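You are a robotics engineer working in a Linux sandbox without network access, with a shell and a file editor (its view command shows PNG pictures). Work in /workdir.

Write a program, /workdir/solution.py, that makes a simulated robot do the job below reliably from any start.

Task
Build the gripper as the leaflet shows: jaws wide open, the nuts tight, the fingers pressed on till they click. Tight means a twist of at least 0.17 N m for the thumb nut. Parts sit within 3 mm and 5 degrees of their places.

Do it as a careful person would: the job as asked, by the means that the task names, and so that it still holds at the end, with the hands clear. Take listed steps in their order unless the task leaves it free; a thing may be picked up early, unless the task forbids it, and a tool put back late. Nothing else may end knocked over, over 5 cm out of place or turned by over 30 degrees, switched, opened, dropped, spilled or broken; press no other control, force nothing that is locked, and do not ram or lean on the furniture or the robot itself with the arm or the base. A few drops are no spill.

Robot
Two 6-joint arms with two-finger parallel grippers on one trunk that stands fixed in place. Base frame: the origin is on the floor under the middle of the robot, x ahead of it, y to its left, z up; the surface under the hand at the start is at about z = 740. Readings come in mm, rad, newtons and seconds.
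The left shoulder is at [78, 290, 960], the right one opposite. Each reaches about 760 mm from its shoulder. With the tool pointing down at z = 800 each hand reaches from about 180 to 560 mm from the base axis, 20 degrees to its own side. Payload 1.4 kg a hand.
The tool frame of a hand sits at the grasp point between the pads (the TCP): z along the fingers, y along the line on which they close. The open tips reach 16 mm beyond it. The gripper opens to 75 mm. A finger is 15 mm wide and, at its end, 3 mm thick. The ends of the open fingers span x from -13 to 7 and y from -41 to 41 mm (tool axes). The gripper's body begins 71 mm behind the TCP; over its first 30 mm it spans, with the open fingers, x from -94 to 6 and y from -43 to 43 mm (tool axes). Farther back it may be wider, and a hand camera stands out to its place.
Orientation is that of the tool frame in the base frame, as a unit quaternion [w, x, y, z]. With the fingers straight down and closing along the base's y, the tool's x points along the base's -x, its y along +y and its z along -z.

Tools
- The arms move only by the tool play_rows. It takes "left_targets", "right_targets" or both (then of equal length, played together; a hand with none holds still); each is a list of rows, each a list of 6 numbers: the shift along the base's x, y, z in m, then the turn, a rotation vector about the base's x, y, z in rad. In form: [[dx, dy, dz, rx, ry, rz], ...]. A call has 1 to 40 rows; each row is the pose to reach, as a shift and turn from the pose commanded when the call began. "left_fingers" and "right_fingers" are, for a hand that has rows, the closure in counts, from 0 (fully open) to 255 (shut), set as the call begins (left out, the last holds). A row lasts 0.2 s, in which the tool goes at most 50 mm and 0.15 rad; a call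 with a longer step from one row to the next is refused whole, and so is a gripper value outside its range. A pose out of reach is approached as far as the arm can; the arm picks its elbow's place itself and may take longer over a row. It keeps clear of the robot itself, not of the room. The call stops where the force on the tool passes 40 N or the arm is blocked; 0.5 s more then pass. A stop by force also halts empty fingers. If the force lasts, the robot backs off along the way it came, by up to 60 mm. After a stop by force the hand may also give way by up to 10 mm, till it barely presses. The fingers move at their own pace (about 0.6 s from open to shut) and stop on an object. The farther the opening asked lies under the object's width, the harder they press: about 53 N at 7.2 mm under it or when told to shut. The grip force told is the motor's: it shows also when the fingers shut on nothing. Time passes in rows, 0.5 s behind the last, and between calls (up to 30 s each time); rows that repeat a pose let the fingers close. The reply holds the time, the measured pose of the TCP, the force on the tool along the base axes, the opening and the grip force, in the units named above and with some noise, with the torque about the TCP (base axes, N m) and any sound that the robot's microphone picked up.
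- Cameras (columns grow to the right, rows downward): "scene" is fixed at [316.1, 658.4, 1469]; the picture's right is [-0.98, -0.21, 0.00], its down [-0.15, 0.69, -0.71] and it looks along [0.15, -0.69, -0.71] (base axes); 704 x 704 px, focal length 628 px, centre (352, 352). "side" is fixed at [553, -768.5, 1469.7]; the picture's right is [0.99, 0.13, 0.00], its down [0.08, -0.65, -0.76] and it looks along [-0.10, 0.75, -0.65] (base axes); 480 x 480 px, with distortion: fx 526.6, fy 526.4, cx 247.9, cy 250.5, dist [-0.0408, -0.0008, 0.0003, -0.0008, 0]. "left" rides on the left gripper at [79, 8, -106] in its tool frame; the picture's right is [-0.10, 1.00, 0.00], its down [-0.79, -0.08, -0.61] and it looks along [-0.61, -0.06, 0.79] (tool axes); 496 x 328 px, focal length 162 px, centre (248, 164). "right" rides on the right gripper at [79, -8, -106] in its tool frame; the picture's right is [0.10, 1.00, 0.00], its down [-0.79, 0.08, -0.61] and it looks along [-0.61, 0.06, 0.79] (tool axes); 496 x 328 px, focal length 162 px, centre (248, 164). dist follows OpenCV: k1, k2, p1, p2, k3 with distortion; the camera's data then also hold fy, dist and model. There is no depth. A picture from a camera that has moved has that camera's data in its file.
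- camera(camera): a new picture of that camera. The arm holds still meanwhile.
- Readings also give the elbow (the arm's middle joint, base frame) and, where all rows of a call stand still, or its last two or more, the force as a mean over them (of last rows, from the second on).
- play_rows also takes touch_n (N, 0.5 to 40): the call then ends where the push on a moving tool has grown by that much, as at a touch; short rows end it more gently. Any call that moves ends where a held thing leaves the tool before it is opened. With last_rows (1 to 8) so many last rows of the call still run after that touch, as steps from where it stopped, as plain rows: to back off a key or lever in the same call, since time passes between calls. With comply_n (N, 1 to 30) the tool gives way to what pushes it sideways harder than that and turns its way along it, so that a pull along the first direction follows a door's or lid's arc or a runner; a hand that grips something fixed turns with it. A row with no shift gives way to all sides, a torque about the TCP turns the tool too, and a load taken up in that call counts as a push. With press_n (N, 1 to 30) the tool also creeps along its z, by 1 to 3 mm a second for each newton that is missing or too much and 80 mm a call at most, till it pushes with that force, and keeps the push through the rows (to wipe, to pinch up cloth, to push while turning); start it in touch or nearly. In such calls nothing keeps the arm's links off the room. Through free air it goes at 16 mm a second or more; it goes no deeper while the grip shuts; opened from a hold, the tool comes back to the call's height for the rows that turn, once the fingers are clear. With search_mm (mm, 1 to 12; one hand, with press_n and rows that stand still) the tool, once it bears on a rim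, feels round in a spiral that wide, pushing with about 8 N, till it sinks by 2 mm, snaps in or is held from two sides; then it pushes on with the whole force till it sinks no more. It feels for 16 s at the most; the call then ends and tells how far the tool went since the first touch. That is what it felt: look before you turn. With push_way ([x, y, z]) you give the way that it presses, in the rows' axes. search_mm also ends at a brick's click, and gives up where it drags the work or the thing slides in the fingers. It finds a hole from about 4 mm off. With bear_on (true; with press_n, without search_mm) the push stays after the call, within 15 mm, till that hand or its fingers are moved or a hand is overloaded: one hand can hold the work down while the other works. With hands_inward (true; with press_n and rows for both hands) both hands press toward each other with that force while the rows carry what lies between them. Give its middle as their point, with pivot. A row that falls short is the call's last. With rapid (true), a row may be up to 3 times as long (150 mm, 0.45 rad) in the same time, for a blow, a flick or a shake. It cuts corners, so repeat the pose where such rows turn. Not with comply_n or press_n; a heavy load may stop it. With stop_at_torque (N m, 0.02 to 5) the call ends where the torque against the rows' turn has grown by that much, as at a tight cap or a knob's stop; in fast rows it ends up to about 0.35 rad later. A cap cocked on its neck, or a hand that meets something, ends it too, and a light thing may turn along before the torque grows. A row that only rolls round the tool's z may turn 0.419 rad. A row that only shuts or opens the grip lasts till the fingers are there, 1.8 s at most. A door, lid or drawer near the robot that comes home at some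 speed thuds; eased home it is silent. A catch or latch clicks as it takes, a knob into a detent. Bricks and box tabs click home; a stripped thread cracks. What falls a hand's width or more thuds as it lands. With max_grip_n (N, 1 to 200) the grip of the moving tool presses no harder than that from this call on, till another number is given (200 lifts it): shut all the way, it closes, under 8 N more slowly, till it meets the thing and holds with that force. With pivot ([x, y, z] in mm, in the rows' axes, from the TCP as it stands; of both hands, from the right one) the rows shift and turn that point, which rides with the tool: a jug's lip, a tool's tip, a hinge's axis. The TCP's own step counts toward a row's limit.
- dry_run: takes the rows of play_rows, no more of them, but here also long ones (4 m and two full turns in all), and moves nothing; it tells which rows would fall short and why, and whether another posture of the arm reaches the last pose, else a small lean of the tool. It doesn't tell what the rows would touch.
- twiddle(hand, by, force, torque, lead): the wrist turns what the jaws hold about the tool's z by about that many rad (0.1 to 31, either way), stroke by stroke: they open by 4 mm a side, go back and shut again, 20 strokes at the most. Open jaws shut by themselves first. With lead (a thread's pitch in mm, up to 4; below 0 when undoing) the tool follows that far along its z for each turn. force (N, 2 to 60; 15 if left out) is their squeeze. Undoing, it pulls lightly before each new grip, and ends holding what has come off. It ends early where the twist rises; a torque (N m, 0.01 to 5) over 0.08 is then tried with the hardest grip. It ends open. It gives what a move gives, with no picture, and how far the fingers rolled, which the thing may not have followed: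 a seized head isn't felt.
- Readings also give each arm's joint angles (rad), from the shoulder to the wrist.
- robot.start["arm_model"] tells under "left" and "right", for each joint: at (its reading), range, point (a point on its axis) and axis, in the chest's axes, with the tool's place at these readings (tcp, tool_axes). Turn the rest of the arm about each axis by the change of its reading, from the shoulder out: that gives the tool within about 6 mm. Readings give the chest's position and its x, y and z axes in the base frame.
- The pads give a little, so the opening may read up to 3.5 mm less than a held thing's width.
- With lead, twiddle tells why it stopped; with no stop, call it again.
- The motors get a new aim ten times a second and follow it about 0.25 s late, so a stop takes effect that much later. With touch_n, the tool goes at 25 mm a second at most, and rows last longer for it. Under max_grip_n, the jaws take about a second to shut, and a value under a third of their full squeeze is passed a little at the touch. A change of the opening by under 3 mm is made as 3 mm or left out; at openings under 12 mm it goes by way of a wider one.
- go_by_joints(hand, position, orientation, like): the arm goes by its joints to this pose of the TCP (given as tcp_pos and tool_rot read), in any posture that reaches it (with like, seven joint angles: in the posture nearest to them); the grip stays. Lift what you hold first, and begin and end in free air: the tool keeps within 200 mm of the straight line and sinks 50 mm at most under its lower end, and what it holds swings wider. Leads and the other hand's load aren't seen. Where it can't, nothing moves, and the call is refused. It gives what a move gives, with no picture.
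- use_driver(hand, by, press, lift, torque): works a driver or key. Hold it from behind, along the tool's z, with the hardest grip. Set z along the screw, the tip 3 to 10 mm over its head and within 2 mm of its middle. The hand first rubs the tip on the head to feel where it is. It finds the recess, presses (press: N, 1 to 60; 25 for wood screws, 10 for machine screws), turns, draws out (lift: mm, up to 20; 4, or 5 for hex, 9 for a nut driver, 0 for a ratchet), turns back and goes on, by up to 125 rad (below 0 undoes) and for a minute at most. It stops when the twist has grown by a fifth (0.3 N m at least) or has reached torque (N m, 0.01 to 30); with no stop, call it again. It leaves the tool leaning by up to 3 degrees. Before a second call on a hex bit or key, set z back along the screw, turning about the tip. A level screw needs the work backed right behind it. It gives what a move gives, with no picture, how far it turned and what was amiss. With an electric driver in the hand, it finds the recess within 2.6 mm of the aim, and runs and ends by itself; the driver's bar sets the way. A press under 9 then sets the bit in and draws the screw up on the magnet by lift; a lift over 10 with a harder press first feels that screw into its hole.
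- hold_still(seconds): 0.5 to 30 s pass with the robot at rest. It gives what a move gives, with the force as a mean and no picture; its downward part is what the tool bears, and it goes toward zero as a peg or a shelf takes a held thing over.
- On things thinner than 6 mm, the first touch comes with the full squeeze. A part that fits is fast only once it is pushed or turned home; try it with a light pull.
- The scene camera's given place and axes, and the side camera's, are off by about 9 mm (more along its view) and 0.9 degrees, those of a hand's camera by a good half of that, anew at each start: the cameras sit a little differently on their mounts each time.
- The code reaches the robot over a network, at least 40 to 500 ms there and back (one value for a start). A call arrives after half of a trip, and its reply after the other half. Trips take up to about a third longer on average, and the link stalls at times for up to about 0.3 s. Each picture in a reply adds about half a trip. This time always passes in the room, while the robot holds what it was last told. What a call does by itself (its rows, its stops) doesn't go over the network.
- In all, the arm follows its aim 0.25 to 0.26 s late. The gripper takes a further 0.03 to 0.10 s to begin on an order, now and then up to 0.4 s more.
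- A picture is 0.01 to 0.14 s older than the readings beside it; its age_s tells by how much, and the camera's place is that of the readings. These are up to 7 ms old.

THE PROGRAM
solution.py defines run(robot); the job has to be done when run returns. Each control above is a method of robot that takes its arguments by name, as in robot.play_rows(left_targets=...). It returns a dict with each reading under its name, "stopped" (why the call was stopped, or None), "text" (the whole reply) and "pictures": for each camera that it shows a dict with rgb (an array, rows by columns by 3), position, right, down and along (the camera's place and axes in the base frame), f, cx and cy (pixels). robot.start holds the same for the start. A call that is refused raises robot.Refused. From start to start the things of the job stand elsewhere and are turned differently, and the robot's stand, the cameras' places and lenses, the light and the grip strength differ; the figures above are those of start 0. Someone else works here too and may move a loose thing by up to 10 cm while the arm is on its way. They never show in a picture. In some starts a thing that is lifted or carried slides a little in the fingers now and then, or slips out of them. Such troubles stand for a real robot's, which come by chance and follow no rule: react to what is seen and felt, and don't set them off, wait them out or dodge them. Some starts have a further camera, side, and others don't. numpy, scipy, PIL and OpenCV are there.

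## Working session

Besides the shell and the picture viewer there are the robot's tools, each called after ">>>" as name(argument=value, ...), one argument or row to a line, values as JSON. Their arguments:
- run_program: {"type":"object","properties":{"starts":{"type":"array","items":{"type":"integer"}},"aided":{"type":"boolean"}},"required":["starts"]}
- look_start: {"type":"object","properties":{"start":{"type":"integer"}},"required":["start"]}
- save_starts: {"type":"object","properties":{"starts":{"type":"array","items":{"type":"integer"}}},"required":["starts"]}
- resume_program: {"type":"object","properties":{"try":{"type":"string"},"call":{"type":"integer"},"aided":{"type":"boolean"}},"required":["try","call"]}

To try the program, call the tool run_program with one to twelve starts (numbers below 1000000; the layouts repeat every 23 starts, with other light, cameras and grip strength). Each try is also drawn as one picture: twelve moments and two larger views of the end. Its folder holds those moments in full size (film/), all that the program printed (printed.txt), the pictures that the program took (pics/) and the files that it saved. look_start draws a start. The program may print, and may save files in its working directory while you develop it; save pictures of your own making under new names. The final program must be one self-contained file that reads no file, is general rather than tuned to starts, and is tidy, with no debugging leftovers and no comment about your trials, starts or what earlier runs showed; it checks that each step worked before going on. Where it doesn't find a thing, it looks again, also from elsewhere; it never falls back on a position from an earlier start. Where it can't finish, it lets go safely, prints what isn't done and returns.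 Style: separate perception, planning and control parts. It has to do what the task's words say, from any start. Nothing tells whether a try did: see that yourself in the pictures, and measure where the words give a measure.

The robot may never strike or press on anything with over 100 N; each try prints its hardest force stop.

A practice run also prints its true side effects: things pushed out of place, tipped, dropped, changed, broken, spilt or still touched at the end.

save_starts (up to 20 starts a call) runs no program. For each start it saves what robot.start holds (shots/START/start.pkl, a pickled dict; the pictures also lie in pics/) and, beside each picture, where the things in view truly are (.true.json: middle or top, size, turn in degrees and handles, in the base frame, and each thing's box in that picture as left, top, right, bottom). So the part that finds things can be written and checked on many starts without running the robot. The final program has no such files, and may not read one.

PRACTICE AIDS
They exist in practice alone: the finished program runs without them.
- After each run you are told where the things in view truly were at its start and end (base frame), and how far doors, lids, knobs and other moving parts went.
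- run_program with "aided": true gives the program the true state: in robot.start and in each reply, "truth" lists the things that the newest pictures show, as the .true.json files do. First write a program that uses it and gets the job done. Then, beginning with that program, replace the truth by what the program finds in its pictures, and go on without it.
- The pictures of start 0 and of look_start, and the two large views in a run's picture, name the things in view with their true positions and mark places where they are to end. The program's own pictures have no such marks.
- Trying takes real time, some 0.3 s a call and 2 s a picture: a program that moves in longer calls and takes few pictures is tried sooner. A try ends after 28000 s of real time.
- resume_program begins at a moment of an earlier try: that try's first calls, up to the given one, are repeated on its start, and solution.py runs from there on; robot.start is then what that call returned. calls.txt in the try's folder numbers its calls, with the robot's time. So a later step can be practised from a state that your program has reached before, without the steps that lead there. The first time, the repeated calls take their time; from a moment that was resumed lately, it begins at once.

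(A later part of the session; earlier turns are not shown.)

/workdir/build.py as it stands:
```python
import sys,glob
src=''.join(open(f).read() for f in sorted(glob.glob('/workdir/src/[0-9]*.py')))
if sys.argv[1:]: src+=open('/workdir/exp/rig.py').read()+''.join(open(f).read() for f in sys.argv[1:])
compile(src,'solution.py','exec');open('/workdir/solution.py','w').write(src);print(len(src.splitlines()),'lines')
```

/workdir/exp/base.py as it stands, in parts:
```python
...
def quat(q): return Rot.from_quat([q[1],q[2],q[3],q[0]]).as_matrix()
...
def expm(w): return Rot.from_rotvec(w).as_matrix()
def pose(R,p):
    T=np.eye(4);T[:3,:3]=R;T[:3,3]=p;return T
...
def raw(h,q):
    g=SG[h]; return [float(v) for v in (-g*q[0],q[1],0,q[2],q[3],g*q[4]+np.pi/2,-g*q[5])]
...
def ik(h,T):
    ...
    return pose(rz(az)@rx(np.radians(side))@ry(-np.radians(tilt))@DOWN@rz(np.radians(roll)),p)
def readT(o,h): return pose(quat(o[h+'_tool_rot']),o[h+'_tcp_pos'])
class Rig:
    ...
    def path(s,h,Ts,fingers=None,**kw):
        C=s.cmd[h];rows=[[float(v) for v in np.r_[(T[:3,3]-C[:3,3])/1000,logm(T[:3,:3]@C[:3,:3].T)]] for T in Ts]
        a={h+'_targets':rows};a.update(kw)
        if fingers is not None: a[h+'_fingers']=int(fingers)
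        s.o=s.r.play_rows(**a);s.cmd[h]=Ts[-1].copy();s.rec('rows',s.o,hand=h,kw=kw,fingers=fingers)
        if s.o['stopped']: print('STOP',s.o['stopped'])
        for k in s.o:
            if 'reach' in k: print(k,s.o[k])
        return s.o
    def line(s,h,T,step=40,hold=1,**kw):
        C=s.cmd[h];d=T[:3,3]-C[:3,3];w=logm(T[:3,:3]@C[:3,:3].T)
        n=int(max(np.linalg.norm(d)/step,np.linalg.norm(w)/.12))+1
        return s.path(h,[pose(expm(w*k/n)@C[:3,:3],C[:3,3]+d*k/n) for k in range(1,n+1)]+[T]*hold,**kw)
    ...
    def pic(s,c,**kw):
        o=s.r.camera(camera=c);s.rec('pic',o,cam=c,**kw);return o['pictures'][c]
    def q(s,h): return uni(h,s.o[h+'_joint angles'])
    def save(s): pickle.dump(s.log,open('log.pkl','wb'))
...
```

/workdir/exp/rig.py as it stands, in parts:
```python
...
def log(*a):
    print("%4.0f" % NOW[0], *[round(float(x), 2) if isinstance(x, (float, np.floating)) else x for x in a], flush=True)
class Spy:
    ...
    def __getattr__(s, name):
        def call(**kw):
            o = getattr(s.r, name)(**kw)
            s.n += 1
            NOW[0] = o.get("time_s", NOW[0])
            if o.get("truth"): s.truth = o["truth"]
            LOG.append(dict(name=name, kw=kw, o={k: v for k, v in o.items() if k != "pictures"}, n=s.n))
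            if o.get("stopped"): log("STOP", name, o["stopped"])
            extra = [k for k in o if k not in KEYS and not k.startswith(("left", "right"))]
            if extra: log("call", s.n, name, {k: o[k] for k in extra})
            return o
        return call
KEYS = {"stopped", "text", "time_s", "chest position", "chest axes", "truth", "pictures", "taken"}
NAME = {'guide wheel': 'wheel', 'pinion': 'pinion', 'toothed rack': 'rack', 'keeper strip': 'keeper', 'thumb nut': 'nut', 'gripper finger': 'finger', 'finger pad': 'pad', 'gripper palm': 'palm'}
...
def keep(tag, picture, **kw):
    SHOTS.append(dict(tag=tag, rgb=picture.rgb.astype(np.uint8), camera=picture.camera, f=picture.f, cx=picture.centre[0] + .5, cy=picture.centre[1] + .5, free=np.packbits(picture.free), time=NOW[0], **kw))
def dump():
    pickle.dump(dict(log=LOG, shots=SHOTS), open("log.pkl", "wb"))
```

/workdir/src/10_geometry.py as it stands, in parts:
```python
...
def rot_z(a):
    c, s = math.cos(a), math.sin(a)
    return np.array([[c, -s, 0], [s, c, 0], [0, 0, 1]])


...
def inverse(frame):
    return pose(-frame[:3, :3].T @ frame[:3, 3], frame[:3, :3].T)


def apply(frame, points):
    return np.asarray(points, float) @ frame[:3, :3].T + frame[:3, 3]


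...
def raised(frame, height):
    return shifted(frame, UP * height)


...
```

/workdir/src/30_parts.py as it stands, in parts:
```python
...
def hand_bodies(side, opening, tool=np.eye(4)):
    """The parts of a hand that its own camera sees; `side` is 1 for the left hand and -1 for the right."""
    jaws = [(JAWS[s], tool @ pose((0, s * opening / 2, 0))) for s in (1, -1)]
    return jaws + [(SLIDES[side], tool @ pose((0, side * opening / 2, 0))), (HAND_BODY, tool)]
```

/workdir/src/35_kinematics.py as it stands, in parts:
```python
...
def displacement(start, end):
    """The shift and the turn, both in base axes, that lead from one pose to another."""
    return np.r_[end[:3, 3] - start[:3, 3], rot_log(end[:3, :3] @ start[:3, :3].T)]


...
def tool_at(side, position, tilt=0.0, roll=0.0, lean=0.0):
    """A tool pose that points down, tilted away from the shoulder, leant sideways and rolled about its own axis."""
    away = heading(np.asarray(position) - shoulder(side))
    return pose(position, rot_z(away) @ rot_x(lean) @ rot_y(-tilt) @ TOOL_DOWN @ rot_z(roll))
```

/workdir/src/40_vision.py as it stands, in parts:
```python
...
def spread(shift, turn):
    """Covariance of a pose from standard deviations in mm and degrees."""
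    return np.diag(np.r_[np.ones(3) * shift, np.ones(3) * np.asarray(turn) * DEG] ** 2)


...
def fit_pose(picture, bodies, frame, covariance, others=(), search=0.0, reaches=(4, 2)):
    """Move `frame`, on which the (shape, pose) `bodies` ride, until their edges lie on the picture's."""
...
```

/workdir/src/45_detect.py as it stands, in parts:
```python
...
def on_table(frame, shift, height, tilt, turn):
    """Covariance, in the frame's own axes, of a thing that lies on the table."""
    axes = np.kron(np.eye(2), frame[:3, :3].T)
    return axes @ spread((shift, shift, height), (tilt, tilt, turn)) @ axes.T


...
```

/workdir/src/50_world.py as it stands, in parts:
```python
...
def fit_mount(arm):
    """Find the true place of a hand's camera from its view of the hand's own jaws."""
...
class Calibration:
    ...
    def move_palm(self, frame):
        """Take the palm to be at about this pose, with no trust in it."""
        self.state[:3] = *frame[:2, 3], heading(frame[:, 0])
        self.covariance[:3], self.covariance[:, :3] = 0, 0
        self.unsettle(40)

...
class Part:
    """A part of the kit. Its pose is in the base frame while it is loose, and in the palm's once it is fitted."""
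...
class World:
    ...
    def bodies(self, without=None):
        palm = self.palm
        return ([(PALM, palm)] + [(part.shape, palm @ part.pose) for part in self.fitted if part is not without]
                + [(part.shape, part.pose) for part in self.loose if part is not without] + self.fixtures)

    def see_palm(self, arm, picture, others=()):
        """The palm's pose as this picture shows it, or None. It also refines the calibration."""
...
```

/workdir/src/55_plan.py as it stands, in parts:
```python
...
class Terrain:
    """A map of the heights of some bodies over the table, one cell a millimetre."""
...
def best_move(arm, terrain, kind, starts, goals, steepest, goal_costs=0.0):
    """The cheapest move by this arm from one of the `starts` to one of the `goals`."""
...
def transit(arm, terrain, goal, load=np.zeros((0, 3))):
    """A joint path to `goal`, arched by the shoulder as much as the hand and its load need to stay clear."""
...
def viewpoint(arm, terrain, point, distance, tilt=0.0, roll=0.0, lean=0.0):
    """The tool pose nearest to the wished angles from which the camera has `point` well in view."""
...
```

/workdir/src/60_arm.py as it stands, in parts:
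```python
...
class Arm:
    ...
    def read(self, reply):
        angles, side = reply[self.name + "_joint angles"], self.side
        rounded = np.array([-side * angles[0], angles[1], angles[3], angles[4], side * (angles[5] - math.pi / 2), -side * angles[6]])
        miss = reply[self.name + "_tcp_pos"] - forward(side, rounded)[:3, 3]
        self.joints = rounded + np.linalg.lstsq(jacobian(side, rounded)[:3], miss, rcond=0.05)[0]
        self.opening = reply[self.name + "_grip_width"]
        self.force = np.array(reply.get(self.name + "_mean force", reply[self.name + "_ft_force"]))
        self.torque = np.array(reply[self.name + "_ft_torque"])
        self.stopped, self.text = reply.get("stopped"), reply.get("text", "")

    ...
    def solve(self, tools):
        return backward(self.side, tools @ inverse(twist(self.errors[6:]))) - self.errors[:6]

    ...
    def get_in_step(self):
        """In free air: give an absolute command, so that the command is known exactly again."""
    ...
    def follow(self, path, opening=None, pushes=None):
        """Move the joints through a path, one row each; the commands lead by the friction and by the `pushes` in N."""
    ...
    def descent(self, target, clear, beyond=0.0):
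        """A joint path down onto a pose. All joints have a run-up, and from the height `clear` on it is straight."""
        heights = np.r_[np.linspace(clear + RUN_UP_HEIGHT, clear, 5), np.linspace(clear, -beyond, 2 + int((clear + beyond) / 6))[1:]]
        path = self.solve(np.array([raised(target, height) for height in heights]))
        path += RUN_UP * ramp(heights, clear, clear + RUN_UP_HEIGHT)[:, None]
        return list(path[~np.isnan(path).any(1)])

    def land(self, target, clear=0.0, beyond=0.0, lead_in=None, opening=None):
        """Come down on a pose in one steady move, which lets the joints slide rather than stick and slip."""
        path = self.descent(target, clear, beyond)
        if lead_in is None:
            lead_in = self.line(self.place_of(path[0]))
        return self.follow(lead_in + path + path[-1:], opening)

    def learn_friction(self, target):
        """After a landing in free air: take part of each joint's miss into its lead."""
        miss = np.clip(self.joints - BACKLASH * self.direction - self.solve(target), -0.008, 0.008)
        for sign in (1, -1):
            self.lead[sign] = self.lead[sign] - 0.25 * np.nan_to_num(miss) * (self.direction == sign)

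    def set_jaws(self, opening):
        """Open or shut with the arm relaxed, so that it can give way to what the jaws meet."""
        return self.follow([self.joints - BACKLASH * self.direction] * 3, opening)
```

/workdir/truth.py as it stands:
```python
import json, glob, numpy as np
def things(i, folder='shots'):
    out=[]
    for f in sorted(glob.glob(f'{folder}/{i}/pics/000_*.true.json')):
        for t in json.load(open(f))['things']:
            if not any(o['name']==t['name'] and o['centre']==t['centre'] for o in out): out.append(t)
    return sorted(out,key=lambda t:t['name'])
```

View /workdir/v/a.png

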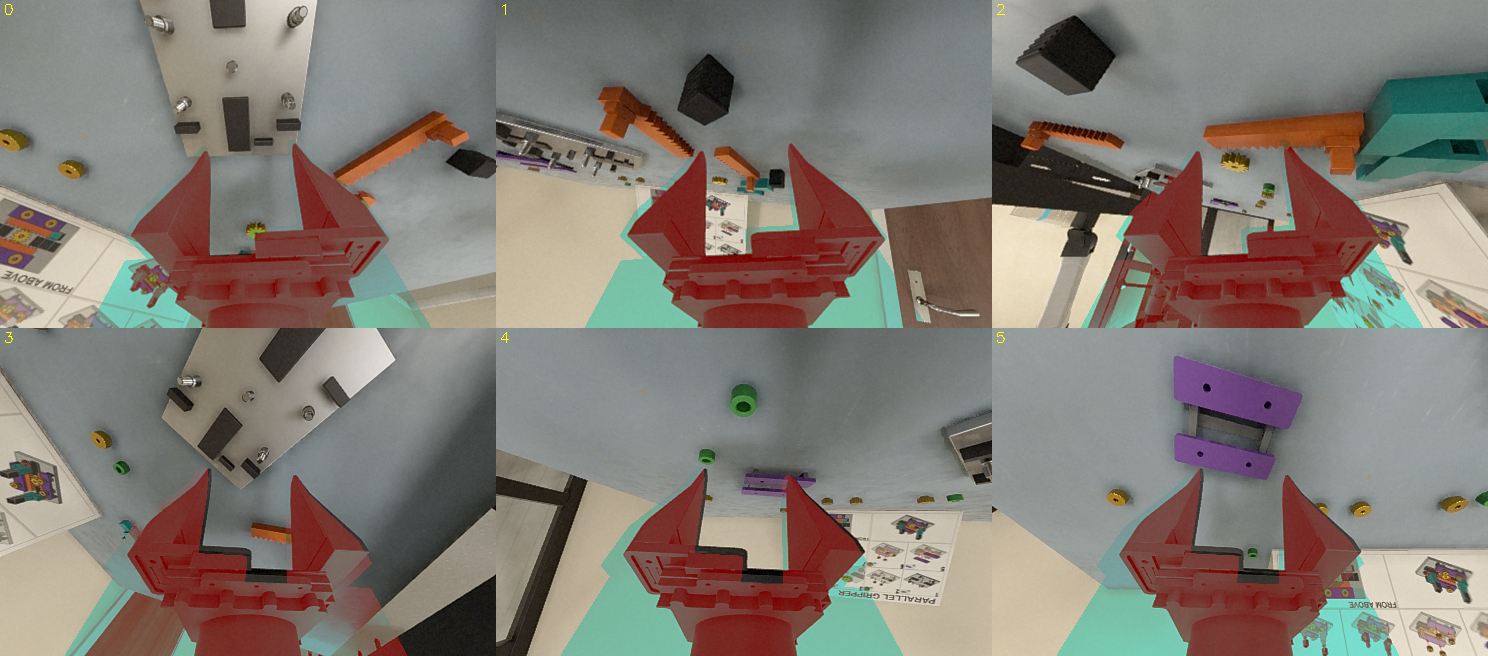

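```bash
cd /workdir; cat > src/70_skills.py <<'E'
# ======================================================================================
# Control, part 2: looking, picking and placing.
# ======================================================================================

# Height over its seat at which a part first needs to be in line, and at which it is clear of everything.
ENTRY = {"wheel": (11.8, 30), "pinion": (13.5, 18), "rack": (12, 17), "keeper": (15.6, 20), "nut": (9.6, 14), "finger": (14.9, 19), "pad": (22.8, 27)}
CALIBRATION_VIEWS = [(230, 0, 0, 0), (200, 0, 60, 0), (200, 0, -60, 0), (170, 30, 0, 20), (170, 30, 0, -20), (170, 0, 0, 0)]


class Trouble(Exception):
    """A step did not work out; the table has to be looked at anew."""


class Load:
    """A part in a hand, with its pose in the tool frame."""

    def __init__(self, part, frame, width):
        self.part, self.pose, self.width = part, frame, width

    def points(self):
        return apply(self.pose, self.part.shape.edges[::4, :3])


class Handler:
    def __init__(self, robot):
        self.robot = robot
        self.arms = [Arm(robot, name) for name in SIDES]
        self.world = World(self.arms)
        self.load = None

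    def terrain(self, without=None):
        return Terrain(self.world.bodies(without))

    def path_to(self, arm, goal):
        arm.get_in_step()
        return transit(arm, self.terrain(), goal, *([self.load.points()] if self.load else []))

    def travel(self, arm, tool, opening=None):
        path = self.path_to(arm, arm.solve(tool))
        if not arm.follow(path + path[-1:], opening):
            raise Trouble(arm.stopped)

    def hover(self, arm, tool, opening=None):
        """Go to a pose in free air and land on it precisely."""
        if not arm.land(tool, lead_in=self.path_to(arm, arm.descent(tool, 0)[0]), opening=opening):
            raise Trouble(arm.stopped)
        arm.learn_friction(tool)
        log("hover", displacement(tool, arm.tool()) * (1, 1, 1, 57, 57, 57), (arm.joints - BACKLASH * arm.direction - arm.solve(tool)) * 1000)

    def park(self, arm):
        self.travel(arm, tool_at(arm.side, (260, 470 * arm.side, 930)), WIDEST)

    def calibrate(self, arm):
        for distance, *angles in CALIBRATION_VIEWS:
            tool = viewpoint(arm, self.terrain(), self.world.palm[:3, 3] + DECK * UP, distance, *np.array(angles) * DEG)
            if tool is not None:
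                self.travel(arm, tool)
                picture = arm.picture()
                keep("cal", picture, arm=arm.name)
                self.world.see_palm(arm, picture)

    def see_part(self, arm, part):
        picture = arm.picture()
        turn = 6 if RESTS[part.kind][part.lying][1] else 0.01
        fit = fit_pose(picture, [(part.shape, np.eye(4))], part.pose, on_table(part.pose, 10, 2, 0.5, turn), self.world.bodies(part), search=20, reaches=(6, 4, 2))
        keep("part", picture, arm=arm.name, bodies=[(part.kind, fit.pose)])
        log("part", part.kind, fit.agreement, fit.samples, displacement(part.pose, fit.pose) * (1, 1, 1, 57, 57, 57))
        return fit

    def pick(self, part, move):
        arm, grip = move.arm, move.grip
        part.pose = move.start
        self.hover(arm, raised(part.pose @ grip.tool, HOVER), WIDEST)
        part.pose = self.see_part(arm, part).pose
        target = part.pose @ grip.tool
        for _ in range(3):
            arm.land(target, clear=14, opening=grip.width + 14)
            miss = displacement(target, arm.tool())[:3]
            log("landed", miss, arm.force)
            if norm(miss) < 1.6:
                break
        frame = inverse(arm.tool()) @ part.pose
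        arm.set_jaws(0)
        log("closed", arm.opening, grip.width, displacement(target, arm.tool())[:3])
        self.world.loose.remove(part)
        self.load = Load(part, frame, arm.opening)
        arm.follow(arm.line(raised(arm.tool(), HOVER), step=20))

    def see_load(self, arm, picture):
        load, tool = self.load, arm.tool()
        axes = np.kron(np.eye(2), load.pose[:3, :3].T)
        doubt = axes @ spread((1.5, 1.0, 1.5), (0.7, 2, 1)) @ axes.T
        fit = fit_pose(picture, [(load.part.shape, np.eye(4))], tool @ load.pose, doubt, hand_bodies(arm.side, arm.opening, tool), search=5, reaches=(4, 3, 2))
        log("load", fit.agreement, fit.samples, displacement(load.pose, inverse(tool) @ fit.pose) * (1, 1, 1, 57, 57, 57))
        load.pose = inverse(tool) @ fit.pose
        return fit

    def see_both(self, arm):
        picture = arm.picture()
        load = self.load
        palm = self.world.see_palm(arm, picture, [(load.part.shape, arm.tool() @ load.pose)])
        self.see_load(arm, picture)
        keep("both", picture, arm=arm.name, bodies=[("palm", palm), (load.part.kind, arm.tool() @ load.pose)])
        return palm


E
cat > exp/e4.py <<'E'
def setup(robot):
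    robot = Spy(robot)
    H = Handler(robot); W = H.world
    for t in robot.truth:
        k = NAME.get(t['name'])
        at = pose((*t['centre'][:2], 0), rot_z(t['yaw'] * DEG))
        if k == 'palm': W.calibration.move_palm(raised(at, TABLE_Z))
        elif k: W.loose.append(Part(k, at @ RESTS[k][0][0]))
    for arm in H.arms:
        H.park(arm)
        arm.mount, a = fit_mount(arm); log('mount', a)
    return robot, H, W
def slots(kind):
    if kind == 'wheel': return [pose((x, y, DECK)) for x, y in STUDS]
    if kind == 'pinion': return [pose((0, 0, DECK))]
def run(robot):
    try: main(robot)
    except Exception: traceback.print_exc(file=__import__('sys').stdout)
    dump()
def main(robot):
    robot, H, W = setup(robot)
    for arm in H.arms:
        H.calibrate(arm); H.park(arm); log(arm.errors * np.r_[[1000] * 6, 1, 1, 1, 57, 57, 57], W.calibration.state[:3])
    last = None
    for kind, n in (('wheel', 4), ('pinion', 1)):
        free = slots(kind)
        for _ in range(n):
            opts = []
            for part in [p for p in W.loose if p.kind == kind]:
                T = H.terrain(part)
                for arm in H.arms:
                    for i, s in enumerate(free):
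                        opts.append((best_move(arm, T, kind, [part.pose @ S for S in SYMMETRIES[kind]], [W.palm @ s @ S for S in SYMMETRIES[kind]], 35 * DEG), part, i))
            move, part, i = min(opts, key=lambda o: o[0].cost)
            if not np.isfinite(move.cost): break
            arm = move.arm; free.pop(i); slot = inverse(W.palm) @ move.goal
            log('==', kind, arm.name, move.cost, 'tilt', math.degrees(math.acos(-(move.goal @ move.grip.tool)[2, 2])))
            if last not in (None, arm): H.park(last)
            last = arm
            H.pick(part, move)
            entry, clear = ENTRY[kind]
            H.hover(arm, raised(W.palm @ slot @ inverse(H.load.pose), clear))
            palm = H.see_both(arm)
            for attempt in range(5):
                seat = palm @ slot
                arm.land(raised(seat @ inverse(H.load.pose), entry), clear - entry, beyond=7)
                rel = inverse(palm) @ arm.tool() @ H.load.pose
                log('peck', displacement(slot, rel) * (1, 1, 1, 57, 57, 57), arm.force)
                if rel[2, 3] - slot[2, 3] < entry - 3: break
                palm = H.see_both(arm)
                log('seen', displacement(slot, inverse(palm) @ arm.tool() @ H.load.pose) * (1, 1, 1, 57, 57, 57))
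            else: return
            path = arm.line(raised(arm.tool(), slot[2, 3] - rel[2, 3] - 6), step=6); arm.follow(path + path[-1:] * 2)
            log('seated', displacement(slot, inverse(palm) @ arm.tool() @ H.load.pose) * (1, 1, 1, 57, 57, 57), arm.force)
            arm.set_jaws(H.load.width + 7)
            H.load = None; part.pose = slot; W.fitted.append(part)
            arm.follow(arm.line(raised(arm.tool(), HOVER), step=20))
E
python3 build.py exp/e4.py
cat > fake.py <<'E'
"""A crude stand-in for the robot: ideal motion, pictures from the start; only to catch coding slips."""
import pickle,sys,numpy as np,importlib.util,os
sys.path.insert(0,'/workdir');sys.path.insert(0,'/workdir/exp')
import base
from truth import things
class Fake:
    class Refused(Exception): pass
    def __init__(s,i):
        s.start=pickle.load(open(f'/workdir/shots/{i}/start.pkl','rb'));s.start['truth']=things(i,'/workdir/shots');s.o=dict(s.start);s.T={h:base.readT(s.o,h) for h in base.SH};s.t=0
    def rep(s):
        for h,T in s.T.items(): s.o[h+'_joint angles']=base.raw(h,base.ik(h,T));s.o[h+'_tcp_pos']=list(T[:3,3])
        s.o['time_s']=s.t;s.o['stopped']=None;return {k:v for k,v in s.o.items() if k!='pictures'}
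    def go_by_joints(s,hand,position,orientation): s.T[hand]=base.pose(base.quat(orientation),position);return s.rep()
    def camera(s,camera): return dict(pictures=s.start['pictures'])
    def play_rows(s,**k):
        for h in s.T:
            if h+'_targets' in k:
                r=np.array(k[h+'_targets'][-1]);T=s.T[h];s.T[h]=base.pose(base.expm(r[3:])@T[:3,:3],T[:3,3]+1000*r[:3]);s.t+=.5+.2*len(k[h+'_targets'])
                if h+'_fingers' in k: s.o[h+'_grip_width']=max(20,75*(1-k[h+'_fingers']/255))
        return s.rep()
if __name__=='__main__':
    sp=importlib.util.spec_from_file_location('s','/workdir/solution.py');m=importlib.util.module_from_spec(sp);sp.loader.exec_module(m)
    os.makedirs('/tmp/f',exist_ok=True);os.chdir('/tmp/f');m.run(Fake(int(sys.argv[1])))
E
time python3 fake.py 3 | tail -30
```

```text
1352 lines
  40 call 24 play_rows {'arm_model': {'left': {'at': [0.54262, 0.27192, 0.0, 1.4584, 1.40883, 1.55788, 0.52814], 'range': [[-2.58309, 3.01942], [-1.53589, 2.05949], [0.0, 0.0], [0.03491, 3.05433], [-1.53589, 1.53589], [0.03491, 3.10669], [-2.05949, 2.05949]], 'point': [[60.0, 300.0, -40.9], [77.1, 289.7, 0.0], [77.1, 289.7, 0.0], [137.8, 253.0, 254.3], [353.2, 123.2, 274.6], [387.2, 102.8, 200.7], [353.2, 122.7, 165.3]], 'axis': [[0.0, 0.0, -1.0], [0.5163, 0.8564, 0.0], [0.0, 0.0, 0.0], [0.5163, 0.8564, 0.0], [0.5163, 0.8564, 0.0], [0.8564, -0.5163, 0.0024], [0.0046, 0.0123, 0.9999]], 'slides': [False, False, False, False, False, False, False], 'tcp': [308.6, 121.7, 34.5], 'tool_axes': [[-0.9999, 0.0145, 0.0044], [0.0144, 0.9998, -0.0124], [-0.0046, -0.0123, -0.9999]]}, 'right': {'at': [0.44628, 0.11467, 0.0, 1.63625, 1.39504, 1.55893, 0.44035], 'range': [[-2.58309, 3.01942], [-1.53589, 2.05949], [0.0, 0.0], [0.03491, 3.05433], [-1.53589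, 1.53589], [0.03491, 3.10669], [-2.05949, 2.05949]], 'point': [[60.0, -300.0, -40.9], [78.0, -291.3, 0.0], [78.0, -291.3, 0.0], [105.3, -278.3, 262.3], [332.4, -169.6, 277.4], [367.8, -152.7, 203.2], [331.8, -169.5, 168.1]], 'axis': [[0.0, 0.0, 1.0], [-0.4317, 0.902, 0.0], [0.0, 0.0, 0.0], [-0.4317, 0.902, 0.0], [-0.4317, 0.902, 0.0], [-0.902, -0.4317, 0.0044], [-0.0091, 0.0089, -0.9999]], 'slides': [False, False, False, False, False, False, False], 'tcp': [286.6, -168.6, 37.5], 'tool_axes': [[-0.9999, -0.0061, 0.009], [-0.006, 0.9999, 0.0089], [-0.0091, 0.0089, -0.9999]]}}}
  44 call 26 play_rows {'arm_model': {'left': {'at': [0.54262, 0.27192, 0.0, 1.4584, 1.40883, 1.55788, 0.52814], 'range': [[-2.58309, 3.01942], [-1.53589, 2.05949], [0.0, 0.0], [0.03491, 3.05433], [-1.53589, 1.53589], [0.03491, 3.10669], [-2.05949, 2.05949]], 'point': [[60.0, 300.0, -40.9], [77.1, 289.7, 0.0], [77.1, 289.7, 0.0], [137.8, 253.0, 254.3], [353.2, 123.2, 274.6], [387.2, 102.8, 200.7], [353.2, 122.7, 165.3]], 'axis': [[0.0, 0.0, -1.0], [0.5163, 0.8564, 0.0], [0.0, 0.0, 0.0], [0.5163, 0.8564, 0.0], [0.5163, 0.8564, 0.0], [0.8564, -0.5163, 0.0024], [0.0046, 0.0123, 0.9999]], 'slides': [False, False, False, False, False, False, False], 'tcp': [308.6, 121.7, 34.5], 'tool_axes': [[-0.9999, 0.0145, 0.0044], [0.0144, 0.9998, -0.0124], [-0.0046, -0.0123, -0.9999]]}, 'right': {'at': [0.44628, 0.11467, 0.0, 1.63625, 1.39504, 1.55893, 0.44035], 'range': [[-2.58309, 3.01942], [-1.53589, 2.05949], [0.0, 0.0], [0.03491, 3.05433], [-1.53589, 1.53589], [0.03491, 3.10669], [-2.05949, 2.05949]], 'point': [[60.0, -300.0, -40.9], [78.0, -291.3, 0.0], [78.0, -291.3, 0.0], [105.3, -278.3, 262.3], [332.4, -169.6, 277.4], [367.8, -152.7, 203.2], [331.8, -169.5, 168.1]], 'axis': [[0.0, 0.0, 1.0], [-0.4317, 0.902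, 0.0], [0.0, 0.0, 0.0], [-0.4317, 0.902, 0.0], [-0.4317, 0.902, 0.0], [-0.902, -0.4317, 0.0044], [-0.0091, 0.0089, -0.9999]], 'slides': [False, False, False, False, False, False, False], 'tcp': [286.6, -168.6, 37.5], 'tool_axes': [[-0.9999, -0.0061, 0.009], [-0.006, 0.9999, 0.0089], [-0.0091, 0.0089, -0.9999]]}}}
  46 call 28 play_rows {'arm_model': {'left': {'at': [0.54262, 0.27192, 0.0, 1.4584, 1.40883, 1.55788, 0.52814], 'range': [[-2.58309, 3.01942], [-1.53589, 2.05949], [0.0, 0.0], [0.03491, 3.05433], [-1.53589, 1.53589], [0.03491, 3.10669], [-2.05949, 2.05949]], 'point': [[60.0, 300.0, -40.9], [77.1, 289.7, 0.0], [77.1, 289.7, 0.0], [137.8, 253.0, 254.3], [353.2, 123.2, 274.6], [387.2, 102.8, 200.7], [353.2, 122.7, 165.3]], 'axis': [[0.0, 0.0, -1.0], [0.5163, 0.8564, 0.0], [0.0, 0.0, 0.0], [0.5163, 0.8564, 0.0], [0.5163, 0.8564, 0.0], [0.8564, -0.5163, 0.0024], [0.0046, 0.0123, 0.9999]], 'slides': [False, False, False, False, False, False, False], 'tcp': [308.6, 121.7, 34.5], 'tool_axes': [[-0.9999, 0.0145, 0.0044], [0.0144, 0.9998, -0.0124], [-0.0046, -0.0123, -0.9999]]}, 'right': {'at': [0.44628, 0.11467, 0.0, 1.63625, 1.39504, 1.55893, 0.44035], 'range': [[-2.58309, 3.01942], [-1.53589, 2.05949], [0.0, 0.0], [0.03491, 3.05433], [-1.53589, 1.53589], [0.03491, 3.10669], [-2.05949, 2.05949]], 'point': [[60.0, -300.0, -40.9], [78.0, -291.3, 0.0], [78.0, -291.3, 0.0], [105.3, -278.3, 262.3], [332.4, -169.6, 277.4], [367.8, -152.7, 203.2], [331.8, -169.5, 168.1]], 'axis': [[0.0, 0.0, 1.0], [-0.4317, 0.902, 0.0], [0.0, 0.0, 0.0], [-0.4317, 0.902, 0.0], [-0.4317, 0.902, 0.0], [-0.902, -0.4317, 0.0044], [-0.0091, 0.0089, -0.9999]], 'slides': [False, False, False, False, False, False, False], 'tcp': [286.6, -168.6, 37.5], 'tool_axes': [[-0.9999, -0.0061, 0.009], [-0.006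, 0.9999, 0.0089], [-0.0091, 0.0089, -0.9999]]}}}
  48 call 30 play_rows {'arm_model': {'left': {'at': [0.54262, 0.27192, 0.0, 1.4584, 1.40883, 1.55788, 0.52814], 'range': [[-2.58309, 3.01942], [-1.53589, 2.05949], [0.0, 0.0], [0.03491, 3.05433], [-1.53589, 1.53589], [0.03491, 3.10669], [-2.05949, 2.05949]], 'point': [[60.0, 300.0, -40.9], [77.1, 289.7, 0.0], [77.1, 289.7, 0.0], [137.8, 253.0, 254.3], [353.2, 123.2, 274.6], [387.2, 102.8, 200.7], [353.2, 122.7, 165.3]], 'axis': [[0.0, 0.0, -1.0], [0.5163, 0.8564, 0.0], [0.0, 0.0, 0.0], [0.5163, 0.8564, 0.0], [0.5163, 0.8564, 0.0], [0.8564, -0.5163, 0.0024], [0.0046, 0.0123, 0.9999]], 'slides': [False, False, False, False, False, False, False], 'tcp': [308.6, 121.7, 34.5], 'tool_axes': [[-0.9999, 0.0145, 0.0044], [0.0144, 0.9998, -0.0124], [-0.0046, -0.0123, -0.9999]]}, 'right': {'at': [0.44628, 0.11467, 0.0, 1.63625, 1.39504, 1.55893, 0.44035], 'range': [[-2.58309, 3.01942], [-1.53589, 2.05949], [0.0, 0.0], [0.03491, 3.05433], [-1.53589, 1.53589], [0.03491, 3.10669], [-2.05949, 2.05949]], 'point': [[60.0, -300.0, -40.9], [78.0, -291.3, 0.0], [78.0, -291.3, 0.0], [105.3, -278.3, 262.3], [332.4, -169.6, 277.4], [367.8, -152.7, 203.2], [331.8, -169.5, 168.1]], 'axis': [[0.0, 0.0, 1.0], [-0.4317, 0.902, 0.0], [0.0, 0.0, 0.0], [-0.4317, 0.902, 0.0], [-0.4317, 0.902, 0.0], [-0.902, -0.4317, 0.0044], [-0.0091, 0.0089, -0.9999]], 'slides': [False, False, False, False, False, False, False], 'tcp': [286.6, -168.6, 37.5], 'tool_axes': [[-0.9999, -0.0061, 0.009], [-0.006, 0.9999, 0.0089], [-0.0091, 0.0089, -0.9999]]}}}
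  53 call 32 play_rows {'arm_model': {'left': {'at': [0.54262, 0.27192, 0.0, 1.4584, 1.40883, 1.55788, 0.52814], 'range': [[-2.58309, 3.01942], [-1.53589, 2.05949], [0.0, 0.0], [0.03491, 3.05433], [-1.53589, 1.53589], [0.03491, 3.10669], [-2.05949, 2.05949]], 'point': [[60.0, 300.0, -40.9], [77.1, 289.7, 0.0], [77.1, 289.7, 0.0], [137.8, 253.0, 254.3], [353.2, 123.2, 274.6], [387.2, 102.8, 200.7], [353.2, 122.7, 165.3]], 'axis': [[0.0, 0.0, -1.0], [0.5163, 0.8564, 0.0], [0.0, 0.0, 0.0], [0.5163, 0.8564, 0.0], [0.5163, 0.8564, 0.0], [0.8564, -0.5163, 0.0024], [0.0046, 0.0123, 0.9999]], 'slides': [False, False, False, False, False, False, False], 'tcp': [308.6, 121.7, 34.5], 'tool_axes': [[-0.9999, 0.0145, 0.0044], [0.0144, 0.9998, -0.0124], [-0.0046, -0.0123, -0.9999]]}, 'right': {'at': [0.44628, 0.11467, 0.0, 1.63625, 1.39504, 1.55893, 0.44035], 'range': [[-2.58309, 3.01942], [-1.53589, 2.05949], [0.0, 0.0], [0.03491, 3.05433], [-1.53589, 1.53589], [0.03491, 3.10669], [-2.05949, 2.05949]], 'point': [[60.0, -300.0, -40.9], [78.0, -291.3, 0.0], [78.0, -291.3, 0.0], [105.3, -278.3, 262.3], [332.4, -169.6, 277.4], [367.8, -152.7, 203.2], [331.8, -169.5, 168.1]], 'axis': [[0.0, 0.0, 1.0], [-0.4317, 0.902, 0.0], [0.0, 0.0, 0.0], [-0.4317, 0.902, 0.0], [-0.4317, 0.902, 0.0], [-0.902, -0.4317, 0.0044], [-0.0091, 0.0089, -0.9999]], 'slides': [False, False, False, False, False, False, False], 'tcp': [286.6, -168.6, 37.5], 'tool_axes': [[-0.9999, -0.0061, 0.009], [-0.006, 0.9999, 0.0089], [-0.0091, 0.0089, -0.9999]]}}}
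  53 [0. 0. 0. 0. 0. 0. 0. 0. 0. 0. 0. 0.] [346.    68.     2.01]
  53 == wheel right 0.03 tilt 0.0
  58 call 33 play_rows {'arm_model': {'left': {'at': [0.54262, 0.27192, 0.0, 1.4584, 1.40883, 1.55788, 0.52814], 'range': [[-2.58309, 3.01942], [-1.53589, 2.05949], [0.0, 0.0], [0.03491, 3.05433], [-1.53589, 1.53589], [0.03491, 3.10669], [-2.05949, 2.05949]], 'point': [[60.0, 300.0, -40.9], [77.1, 289.7, 0.0], [77.1, 289.7, 0.0], [137.8, 253.0, 254.3], [353.2, 123.2, 274.6], [387.2, 102.8, 200.7], [353.2, 122.7, 165.3]], 'axis': [[0.0, 0.0, -1.0], [0.5163, 0.8564, 0.0], [0.0, 0.0, 0.0], [0.5163, 0.8564, 0.0], [0.5163, 0.8564, 0.0], [0.8564, -0.5163, 0.0024], [0.0046, 0.0123, 0.9999]], 'slides': [False, False, False, False, False, False, False], 'tcp': [308.6, 121.7, 34.5], 'tool_axes': [[-0.9999, 0.0145, 0.0044], [0.0144, 0.9998, -0.0124], [-0.0046, -0.0123, -0.9999]]}, 'right': {'at': [0.44628, 0.11467, 0.0, 1.63625, 1.39504, 1.55893, 0.44035], 'range': [[-2.58309, 3.01942], [-1.53589, 2.05949], [0.0, 0.0], [0.03491, 3.05433], [-1.53589, 1.53589], [0.03491, 3.10669], [-2.05949, 2.05949]], 'point': [[60.0, -300.0, -40.9], [78.0, -291.3, 0.0], [78.0, -291.3, 0.0], [105.3, -278.3, 262.3], [332.4, -169.6, 277.4], [367.8, -152.7, 203.2], [331.8, -169.5, 168.1]], 'axis': [[0.0, 0.0, 1.0], [-0.4317, 0.902, 0.0], [0.0, 0.0, 0.0], [-0.4317, 0.902, 0.0], [-0.4317, 0.902, 0.0], [-0.902, -0.4317, 0.0044], [-0.0091, 0.0089, -0.9999]], 'slides': [False, False, False, False, False, False, False], 'tcp': [286.6, -168.6, 37.5], 'tool_axes': [[-0.9999, -0.0061, 0.009], [-0.006, 0.9999, 0.0089], [-0.0091, 0.0089, -0.9999]]}}}
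  58 hover [-3.48 -1.27 -9.46 -1.08  0.48 -0.34] [  6.   21.    9.5 -13.  -11.   12. ]
  58 part wheel 0.0 80 [0. 0. 0. 0. 0. 0.]
  60 call 35 play_rows {'arm_model': {'left': {'at': [0.54262, 0.27192, 0.0, 1.4584, 1.40883, 1.55788, 0.52814], 'range': [[-2.58309, 3.01942], [-1.53589, 2.05949], [0.0, 0.0], [0.03491, 3.05433], [-1.53589, 1.53589], [0.03491, 3.10669], [-2.05949, 2.05949]], 'point': [[60.0, 300.0, -40.9], [77.1, 289.7, 0.0], [77.1, 289.7, 0.0], [137.8, 253.0, 254.3], [353.2, 123.2, 274.6], [387.2, 102.8, 200.7], [353.2, 122.7, 165.3]], 'axis': [[0.0, 0.0, -1.0], [0.5163, 0.8564, 0.0], [0.0, 0.0, 0.0], [0.5163, 0.8564, 0.0], [0.5163, 0.8564, 0.0], [0.8564, -0.5163, 0.0024], [0.0046, 0.0123, 0.9999]], 'slides': [False, False, False, False, False, False, False], 'tcp': [308.6, 121.7, 34.5], 'tool_axes': [[-0.9999, 0.0145, 0.0044], [0.0144, 0.9998, -0.0124], [-0.0046, -0.0123, -0.9999]]}, 'right': {'at': [0.44628, 0.11467, 0.0, 1.63625, 1.39504, 1.55893, 0.44035], 'range': [[-2.58309, 3.01942], [-1.53589, 2.05949], [0.0, 0.0], [0.03491, 3.05433], [-1.53589, 1.53589], [0.03491, 3.10669], [-2.05949, 2.05949]], 'point': [[60.0, -300.0, -40.9], [78.0, -291.3, 0.0], [78.0, -291.3, 0.0], [105.3, -278.3, 262.3], [332.4, -169.6, 277.4], [367.8, -152.7, 203.2], [331.8, -169.5, 168.1]], 'axis': [[0.0, 0.0, 1.0], [-0.4317, 0.902, 0.0], [0.0, 0.0, 0.0], [-0.4317, 0.902, 0.0], [-0.4317, 0.902, 0.0], [-0.902, -0.4317, 0.0044], [-0.0091, 0.0089, -0.9999]], 'slides': [False, False, False, False, False, False, False], 'tcp': [286.6, -168.6, 37.5], 'tool_axes': [[-0.9999, -0.0061, 0.009], [-0.006, 0.9999, 0.0089], [-0.0091, 0.0089, -0.9999]]}}}
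  60 landed [-3.83 -1.86 -8.17] [ 0.3 -0.2 -0.6]
  63 call 36 play_rows {'arm_model': {'left': {'at': [0.54262, 0.27192, 0.0, 1.4584, 1.40883, 1.55788, 0.52814], 'range': [[-2.58309, 3.01942], [-1.53589, 2.05949], [0.0, 0.0], [0.03491, 3.05433], [-1.53589, 1.53589], [0.03491, 3.10669], [-2.05949, 2.05949]], 'point': [[60.0, 300.0, -40.9], [77.1, 289.7, 0.0], [77.1, 289.7, 0.0], [137.8, 253.0, 254.3], [353.2, 123.2, 274.6], [387.2, 102.8, 200.7], [353.2, 122.7, 165.3]], 'axis': [[0.0, 0.0, -1.0], [0.5163, 0.8564, 0.0], [0.0, 0.0, 0.0], [0.5163, 0.8564, 0.0], [0.5163, 0.8564, 0.0], [0.8564, -0.5163, 0.0024], [0.0046, 0.0123, 0.9999]], 'slides': [False, False, False, False, False, False, False], 'tcp': [308.6, 121.7, 34.5], 'tool_axes': [[-0.9999, 0.0145, 0.0044], [0.0144, 0.9998, -0.0124], [-0.0046, -0.0123, -0.9999]]}, 'right': {'at': [0.44628, 0.11467, 0.0, 1.63625, 1.39504, 1.55893, 0.44035], 'range': [[-2.58309, 3.01942], [-1.53589, 2.05949], [0.0, 0.0], [0.03491, 3.05433], [-1.53589, 1.53589], [0.03491, 3.10669], [-2.05949, 2.05949]], 'point': [[60.0, -300.0, -40.9], [78.0, -291.3, 0.0], [78.0, -291.3, 0.0], [105.3, -278.3, 262.3], [332.4, -169.6, 277.4], [367.8, -152.7, 203.2], [331.8, -169.5, 168.1]], 'axis': [[0.0, 0.0, 1.0], [-0.4317, 0.902, 0.0], [0.0, 0.0, 0.0], [-0.4317, 0.902, 0.0], [-0.4317, 0.902, 0.0], [-0.902, -0.4317, 0.0044], [-0.0091, 0.0089, -0.9999]], 'slides': [False, False, False, False, False, False, False], 'tcp': [286.6, -168.6, 37.5], 'tool_axes': [[-0.9999, -0.0061, 0.009], [-0.006, 0.9999, 0.0089], [-0.0091, 0.0089, -0.9999]]}}}
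  63 landed [-3.83 -1.86 -8.17] [ 0.3 -0.2 -0.6]
  65 call 37 play_rows {'arm_model': {'left': {'at': [0.54262, 0.27192, 0.0, 1.4584, 1.40883, 1.55788, 0.52814], 'range': [[-2.58309, 3.01942], [-1.53589, 2.05949], [0.0, 0.0], [0.03491, 3.05433], [-1.53589, 1.53589], [0.03491, 3.10669], [-2.05949, 2.05949]], 'point': [[60.0, 300.0, -40.9], [77.1, 289.7, 0.0], [77.1, 289.7, 0.0], [137.8, 253.0, 254.3], [353.2, 123.2, 274.6], [387.2, 102.8, 200.7], [353.2, 122.7, 165.3]], 'axis': [[0.0, 0.0, -1.0], [0.5163, 0.8564, 0.0], [0.0, 0.0, 0.0], [0.5163, 0.8564, 0.0], [0.5163, 0.8564, 0.0], [0.8564, -0.5163, 0.0024], [0.0046, 0.0123, 0.9999]], 'slides': [False, False, False, False, False, False, False], 'tcp': [308.6, 121.7, 34.5], 'tool_axes': [[-0.9999, 0.0145, 0.0044], [0.0144, 0.9998, -0.0124], [-0.0046, -0.0123, -0.9999]]}, 'right': {'at': [0.44628, 0.11467, 0.0, 1.63625, 1.39504, 1.55893, 0.44035], 'range': [[-2.58309, 3.01942], [-1.53589, 2.05949], [0.0, 0.0], [0.03491, 3.05433], [-1.53589, 1.53589], [0.03491, 3.10669], [-2.05949, 2.05949]], 'point': [[60.0, -300.0, -40.9], [78.0, -291.3, 0.0], [78.0, -291.3, 0.0], [105.3, -278.3, 262.3], [332.4, -169.6, 277.4], [367.8, -152.7, 203.2], [331.8, -169.5, 168.1]], 'axis': [[0.0, 0.0, 1.0], [-0.4317, 0.902, 0.0], [0.0, 0.0, 0.0], [-0.4317, 0.902, 0.0], [-0.4317, 0.902, 0.0], [-0.902, -0.4317, 0.0044], [-0.0091, 0.0089, -0.9999]], 'slides': [False, False, False, False, False, False, False], 'tcp': [286.6, -168.6, 37.5], 'tool_axes': [[-0.9999, -0.0061, 0.009], [-0.006, 0.9999, 0.0089], [-0.0091, 0.0089, -0.9999]]}}}
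  65 landed [-3.83 -1.86 -8.17] [ 0.3 -0.2 -0.6]
  66 call 38 play_rows {'arm_model': {'left': {'at': [0.54262, 0.27192, 0.0, 1.4584, 1.40883, 1.55788, 0.52814], 'range': [[-2.58309, 3.01942], [-1.53589, 2.05949], [0.0, 0.0], [0.03491, 3.05433], [-1.53589, 1.53589], [0.03491, 3.10669], [-2.05949, 2.05949]], 'point': [[60.0, 300.0, -40.9], [77.1, 289.7, 0.0], [77.1, 289.7, 0.0], [137.8, 253.0, 254.3], [353.2, 123.2, 274.6], [387.2, 102.8, 200.7], [353.2, 122.7, 165.3]], 'axis': [[0.0, 0.0, -1.0], [0.5163, 0.8564, 0.0], [0.0, 0.0, 0.0], [0.5163, 0.8564, 0.0], [0.5163, 0.8564, 0.0], [0.8564, -0.5163, 0.0024], [0.0046, 0.0123, 0.9999]], 'slides': [False, False, False, False, False, False, False], 'tcp': [308.6, 121.7, 34.5], 'tool_axes': [[-0.9999, 0.0145, 0.0044], [0.0144, 0.9998, -0.0124], [-0.0046, -0.0123, -0.9999]]}, 'right': {'at': [0.44628, 0.11467, 0.0, 1.63625, 1.39504, 1.55893, 0.44035], 'range': [[-2.58309, 3.01942], [-1.53589, 2.05949], [0.0, 0.0], [0.03491, 3.05433], [-1.53589, 1.53589], [0.03491, 3.10669], [-2.05949, 2.05949]], 'point': [[60.0, -300.0, -40.9], [78.0, -291.3, 0.0], [78.0, -291.3, 0.0], [105.3, -278.3, 262.3], [332.4, -169.6, 277.4], [367.8, -152.7, 203.2], [331.8, -169.5, 168.1]], 'axis': [[0.0, 0.0, 1.0], [-0.4317, 0.902, 0.0], [0.0, 0.0, 0.0], [-0.4317, 0.902, 0.0], [-0.4317, 0.902, 0.0], [-0.902, -0.4317, 0.0044], [-0.0091, 0.0089, -0.9999]], 'slides': [False, False, False, False, False, False, False], 'tcp': [286.6, -168.6, 37.5], 'tool_axes': [[-0.9999, -0.0061, 0.009], [-0.006, 0.9999, 0.0089], [-0.0091, 0.0089, -0.9999]]}}}
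  66 closed 20 20 [-1.99 -0.63 -6.27]
  68 call 39 play_rows {'arm_model': {'left': {'at': [0.54262, 0.27192, 0.0, 1.4584, 1.40883, 1.55788, 0.52814], 'range': [[-2.58309, 3.01942], [-1.53589, 2.05949], [0.0, 0.0], [0.03491, 3.05433], [-1.53589, 1.53589], [0.03491, 3.10669], [-2.05949, 2.05949]], 'point': [[60.0, 300.0, -40.9], [77.1, 289.7, 0.0], [77.1, 289.7, 0.0], [137.8, 253.0, 254.3], [353.2, 123.2, 274.6], [387.2, 102.8, 200.7], [353.2, 122.7, 165.3]], 'axis': [[0.0, 0.0, -1.0], [0.5163, 0.8564, 0.0], [0.0, 0.0, 0.0], [0.5163, 0.8564, 0.0], [0.5163, 0.8564, 0.0], [0.8564, -0.5163, 0.0024], [0.0046, 0.0123, 0.9999]], 'slides': [False, False, False, False, False, False, False], 'tcp': [308.6, 121.7, 34.5], 'tool_axes': [[-0.9999, 0.0145, 0.0044], [0.0144, 0.9998, -0.0124], [-0.0046, -0.0123, -0.9999]]}, 'right': {'at': [0.44628, 0.11467, 0.0, 1.63625, 1.39504, 1.55893, 0.44035], 'range': [[-2.58309, 3.01942], [-1.53589, 2.05949], [0.0, 0.0], [0.03491, 3.05433], [-1.53589, 1.53589], [0.03491, 3.10669], [-2.05949, 2.05949]], 'point': [[60.0, -300.0, -40.9], [78.0, -291.3, 0.0], [78.0, -291.3, 0.0], [105.3, -278.3, 262.3], [332.4, -169.6, 277.4], [367.8, -152.7, 203.2], [331.8, -169.5, 168.1]], 'axis': [[0.0, 0.0, 1.0], [-0.4317, 0.902, 0.0], [0.0, 0.0, 0.0], [-0.4317, 0.902, 0.0], [-0.4317, 0.902, 0.0], [-0.902, -0.4317, 0.0044], [-0.0091, 0.0089, -0.9999]], 'slides': [False, False, False, False, False, False, False], 'tcp': [286.6, -168.6, 37.5], 'tool_axes': [[-0.9999, -0.0061, 0.009], [-0.006, 0.9999, 0.0089], [-0.0091, 0.0089, -0.9999]]}}}
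  72 call 40 play_rows {'arm_model': {'left': {'at': [0.54262, 0.27192, 0.0, 1.4584, 1.40883, 1.55788, 0.52814], 'range': [[-2.58309, 3.01942], [-1.53589, 2.05949], [0.0, 0.0], [0.03491, 3.05433], [-1.53589, 1.53589], [0.03491, 3.10669], [-2.05949, 2.05949]], 'point': [[60.0, 300.0, -40.9], [77.1, 289.7, 0.0], [77.1, 289.7, 0.0], [137.8, 253.0, 254.3], [353.2, 123.2, 274.6], [387.2, 102.8, 200.7], [353.2, 122.7, 165.3]], 'axis': [[0.0, 0.0, -1.0], [0.5163, 0.8564, 0.0], [0.0, 0.0, 0.0], [0.5163, 0.8564, 0.0], [0.5163, 0.8564, 0.0], [0.8564, -0.5163, 0.0024], [0.0046, 0.0123, 0.9999]], 'slides': [False, False, False, False, False, False, False], 'tcp': [308.6, 121.7, 34.5], 'tool_axes': [[-0.9999, 0.0145, 0.0044], [0.0144, 0.9998, -0.0124], [-0.0046, -0.0123, -0.9999]]}, 'right': {'at': [0.44628, 0.11467, 0.0, 1.63625, 1.39504, 1.55893, 0.44035], 'range': [[-2.58309, 3.01942], [-1.53589, 2.05949], [0.0, 0.0], [0.03491, 3.05433], [-1.53589, 1.53589], [0.03491, 3.10669], [-2.05949, 2.05949]], 'point': [[60.0, -300.0, -40.9], [78.0, -291.3, 0.0], [78.0, -291.3, 0.0], [105.3, -278.3, 262.3], [332.4, -169.6, 277.4], [367.8, -152.7, 203.2], [331.8, -169.5, 168.1]], 'axis': [[0.0, 0.0, 1.0], [-0.4317, 0.902, 0.0], [0.0, 0.0, 0.0], [-0.4317, 0.902, 0.0], [-0.4317, 0.902, 0.0], [-0.902, -0.4317, 0.0044], [-0.0091, 0.0089, -0.9999]], 'slides': [False, False, False, False, False, False, False], 'tcp': [286.6, -168.6, 37.5], 'tool_axes': [[-0.9999, -0.0061, 0.009], [-0.006, 0.9999, 0.0089], [-0.0091, 0.0089, -0.9999]]}}}
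  72 hover [-2.51 -2.34 -8.97 -1.01  0.07 -0.3 ] [  4.5  19.    7.5 -11.   -9.   10. ]
  72 load 0.0 27 [ 0. -0.  0.  0. -0.  0.]
Traceback (most recent call last):
  File "/workdir/solution.py", line 1312, in run
    try: main(robot)
         ~~~~^^^^^^^
  File "/workdir/solution.py", line 1340, in main
    seat = palm @ slot
           ~~~~~^~~~~~
ValueError: matmul: Input operand 0 does not have enough dimensions (has 0, gufunc core with signature (n?,k),(k,m?)->(n?,m?) requires 1)
real	0m16.670s
user	0m16.418s
sys	0m1.120s
```

```bash
cd /workdir; sed -i 's/KEYS = {"stopped",/KEYS = {"arm_model", "stopped",/; s/log("call", s.n, name, {k: o\[k\] for k in extra})/log("call", s.n, name, str({k: o[k] for k in extra})[:250])/' exp/rig.py; python3 build.py exp/e4.py
```

```text
1352 lines
```

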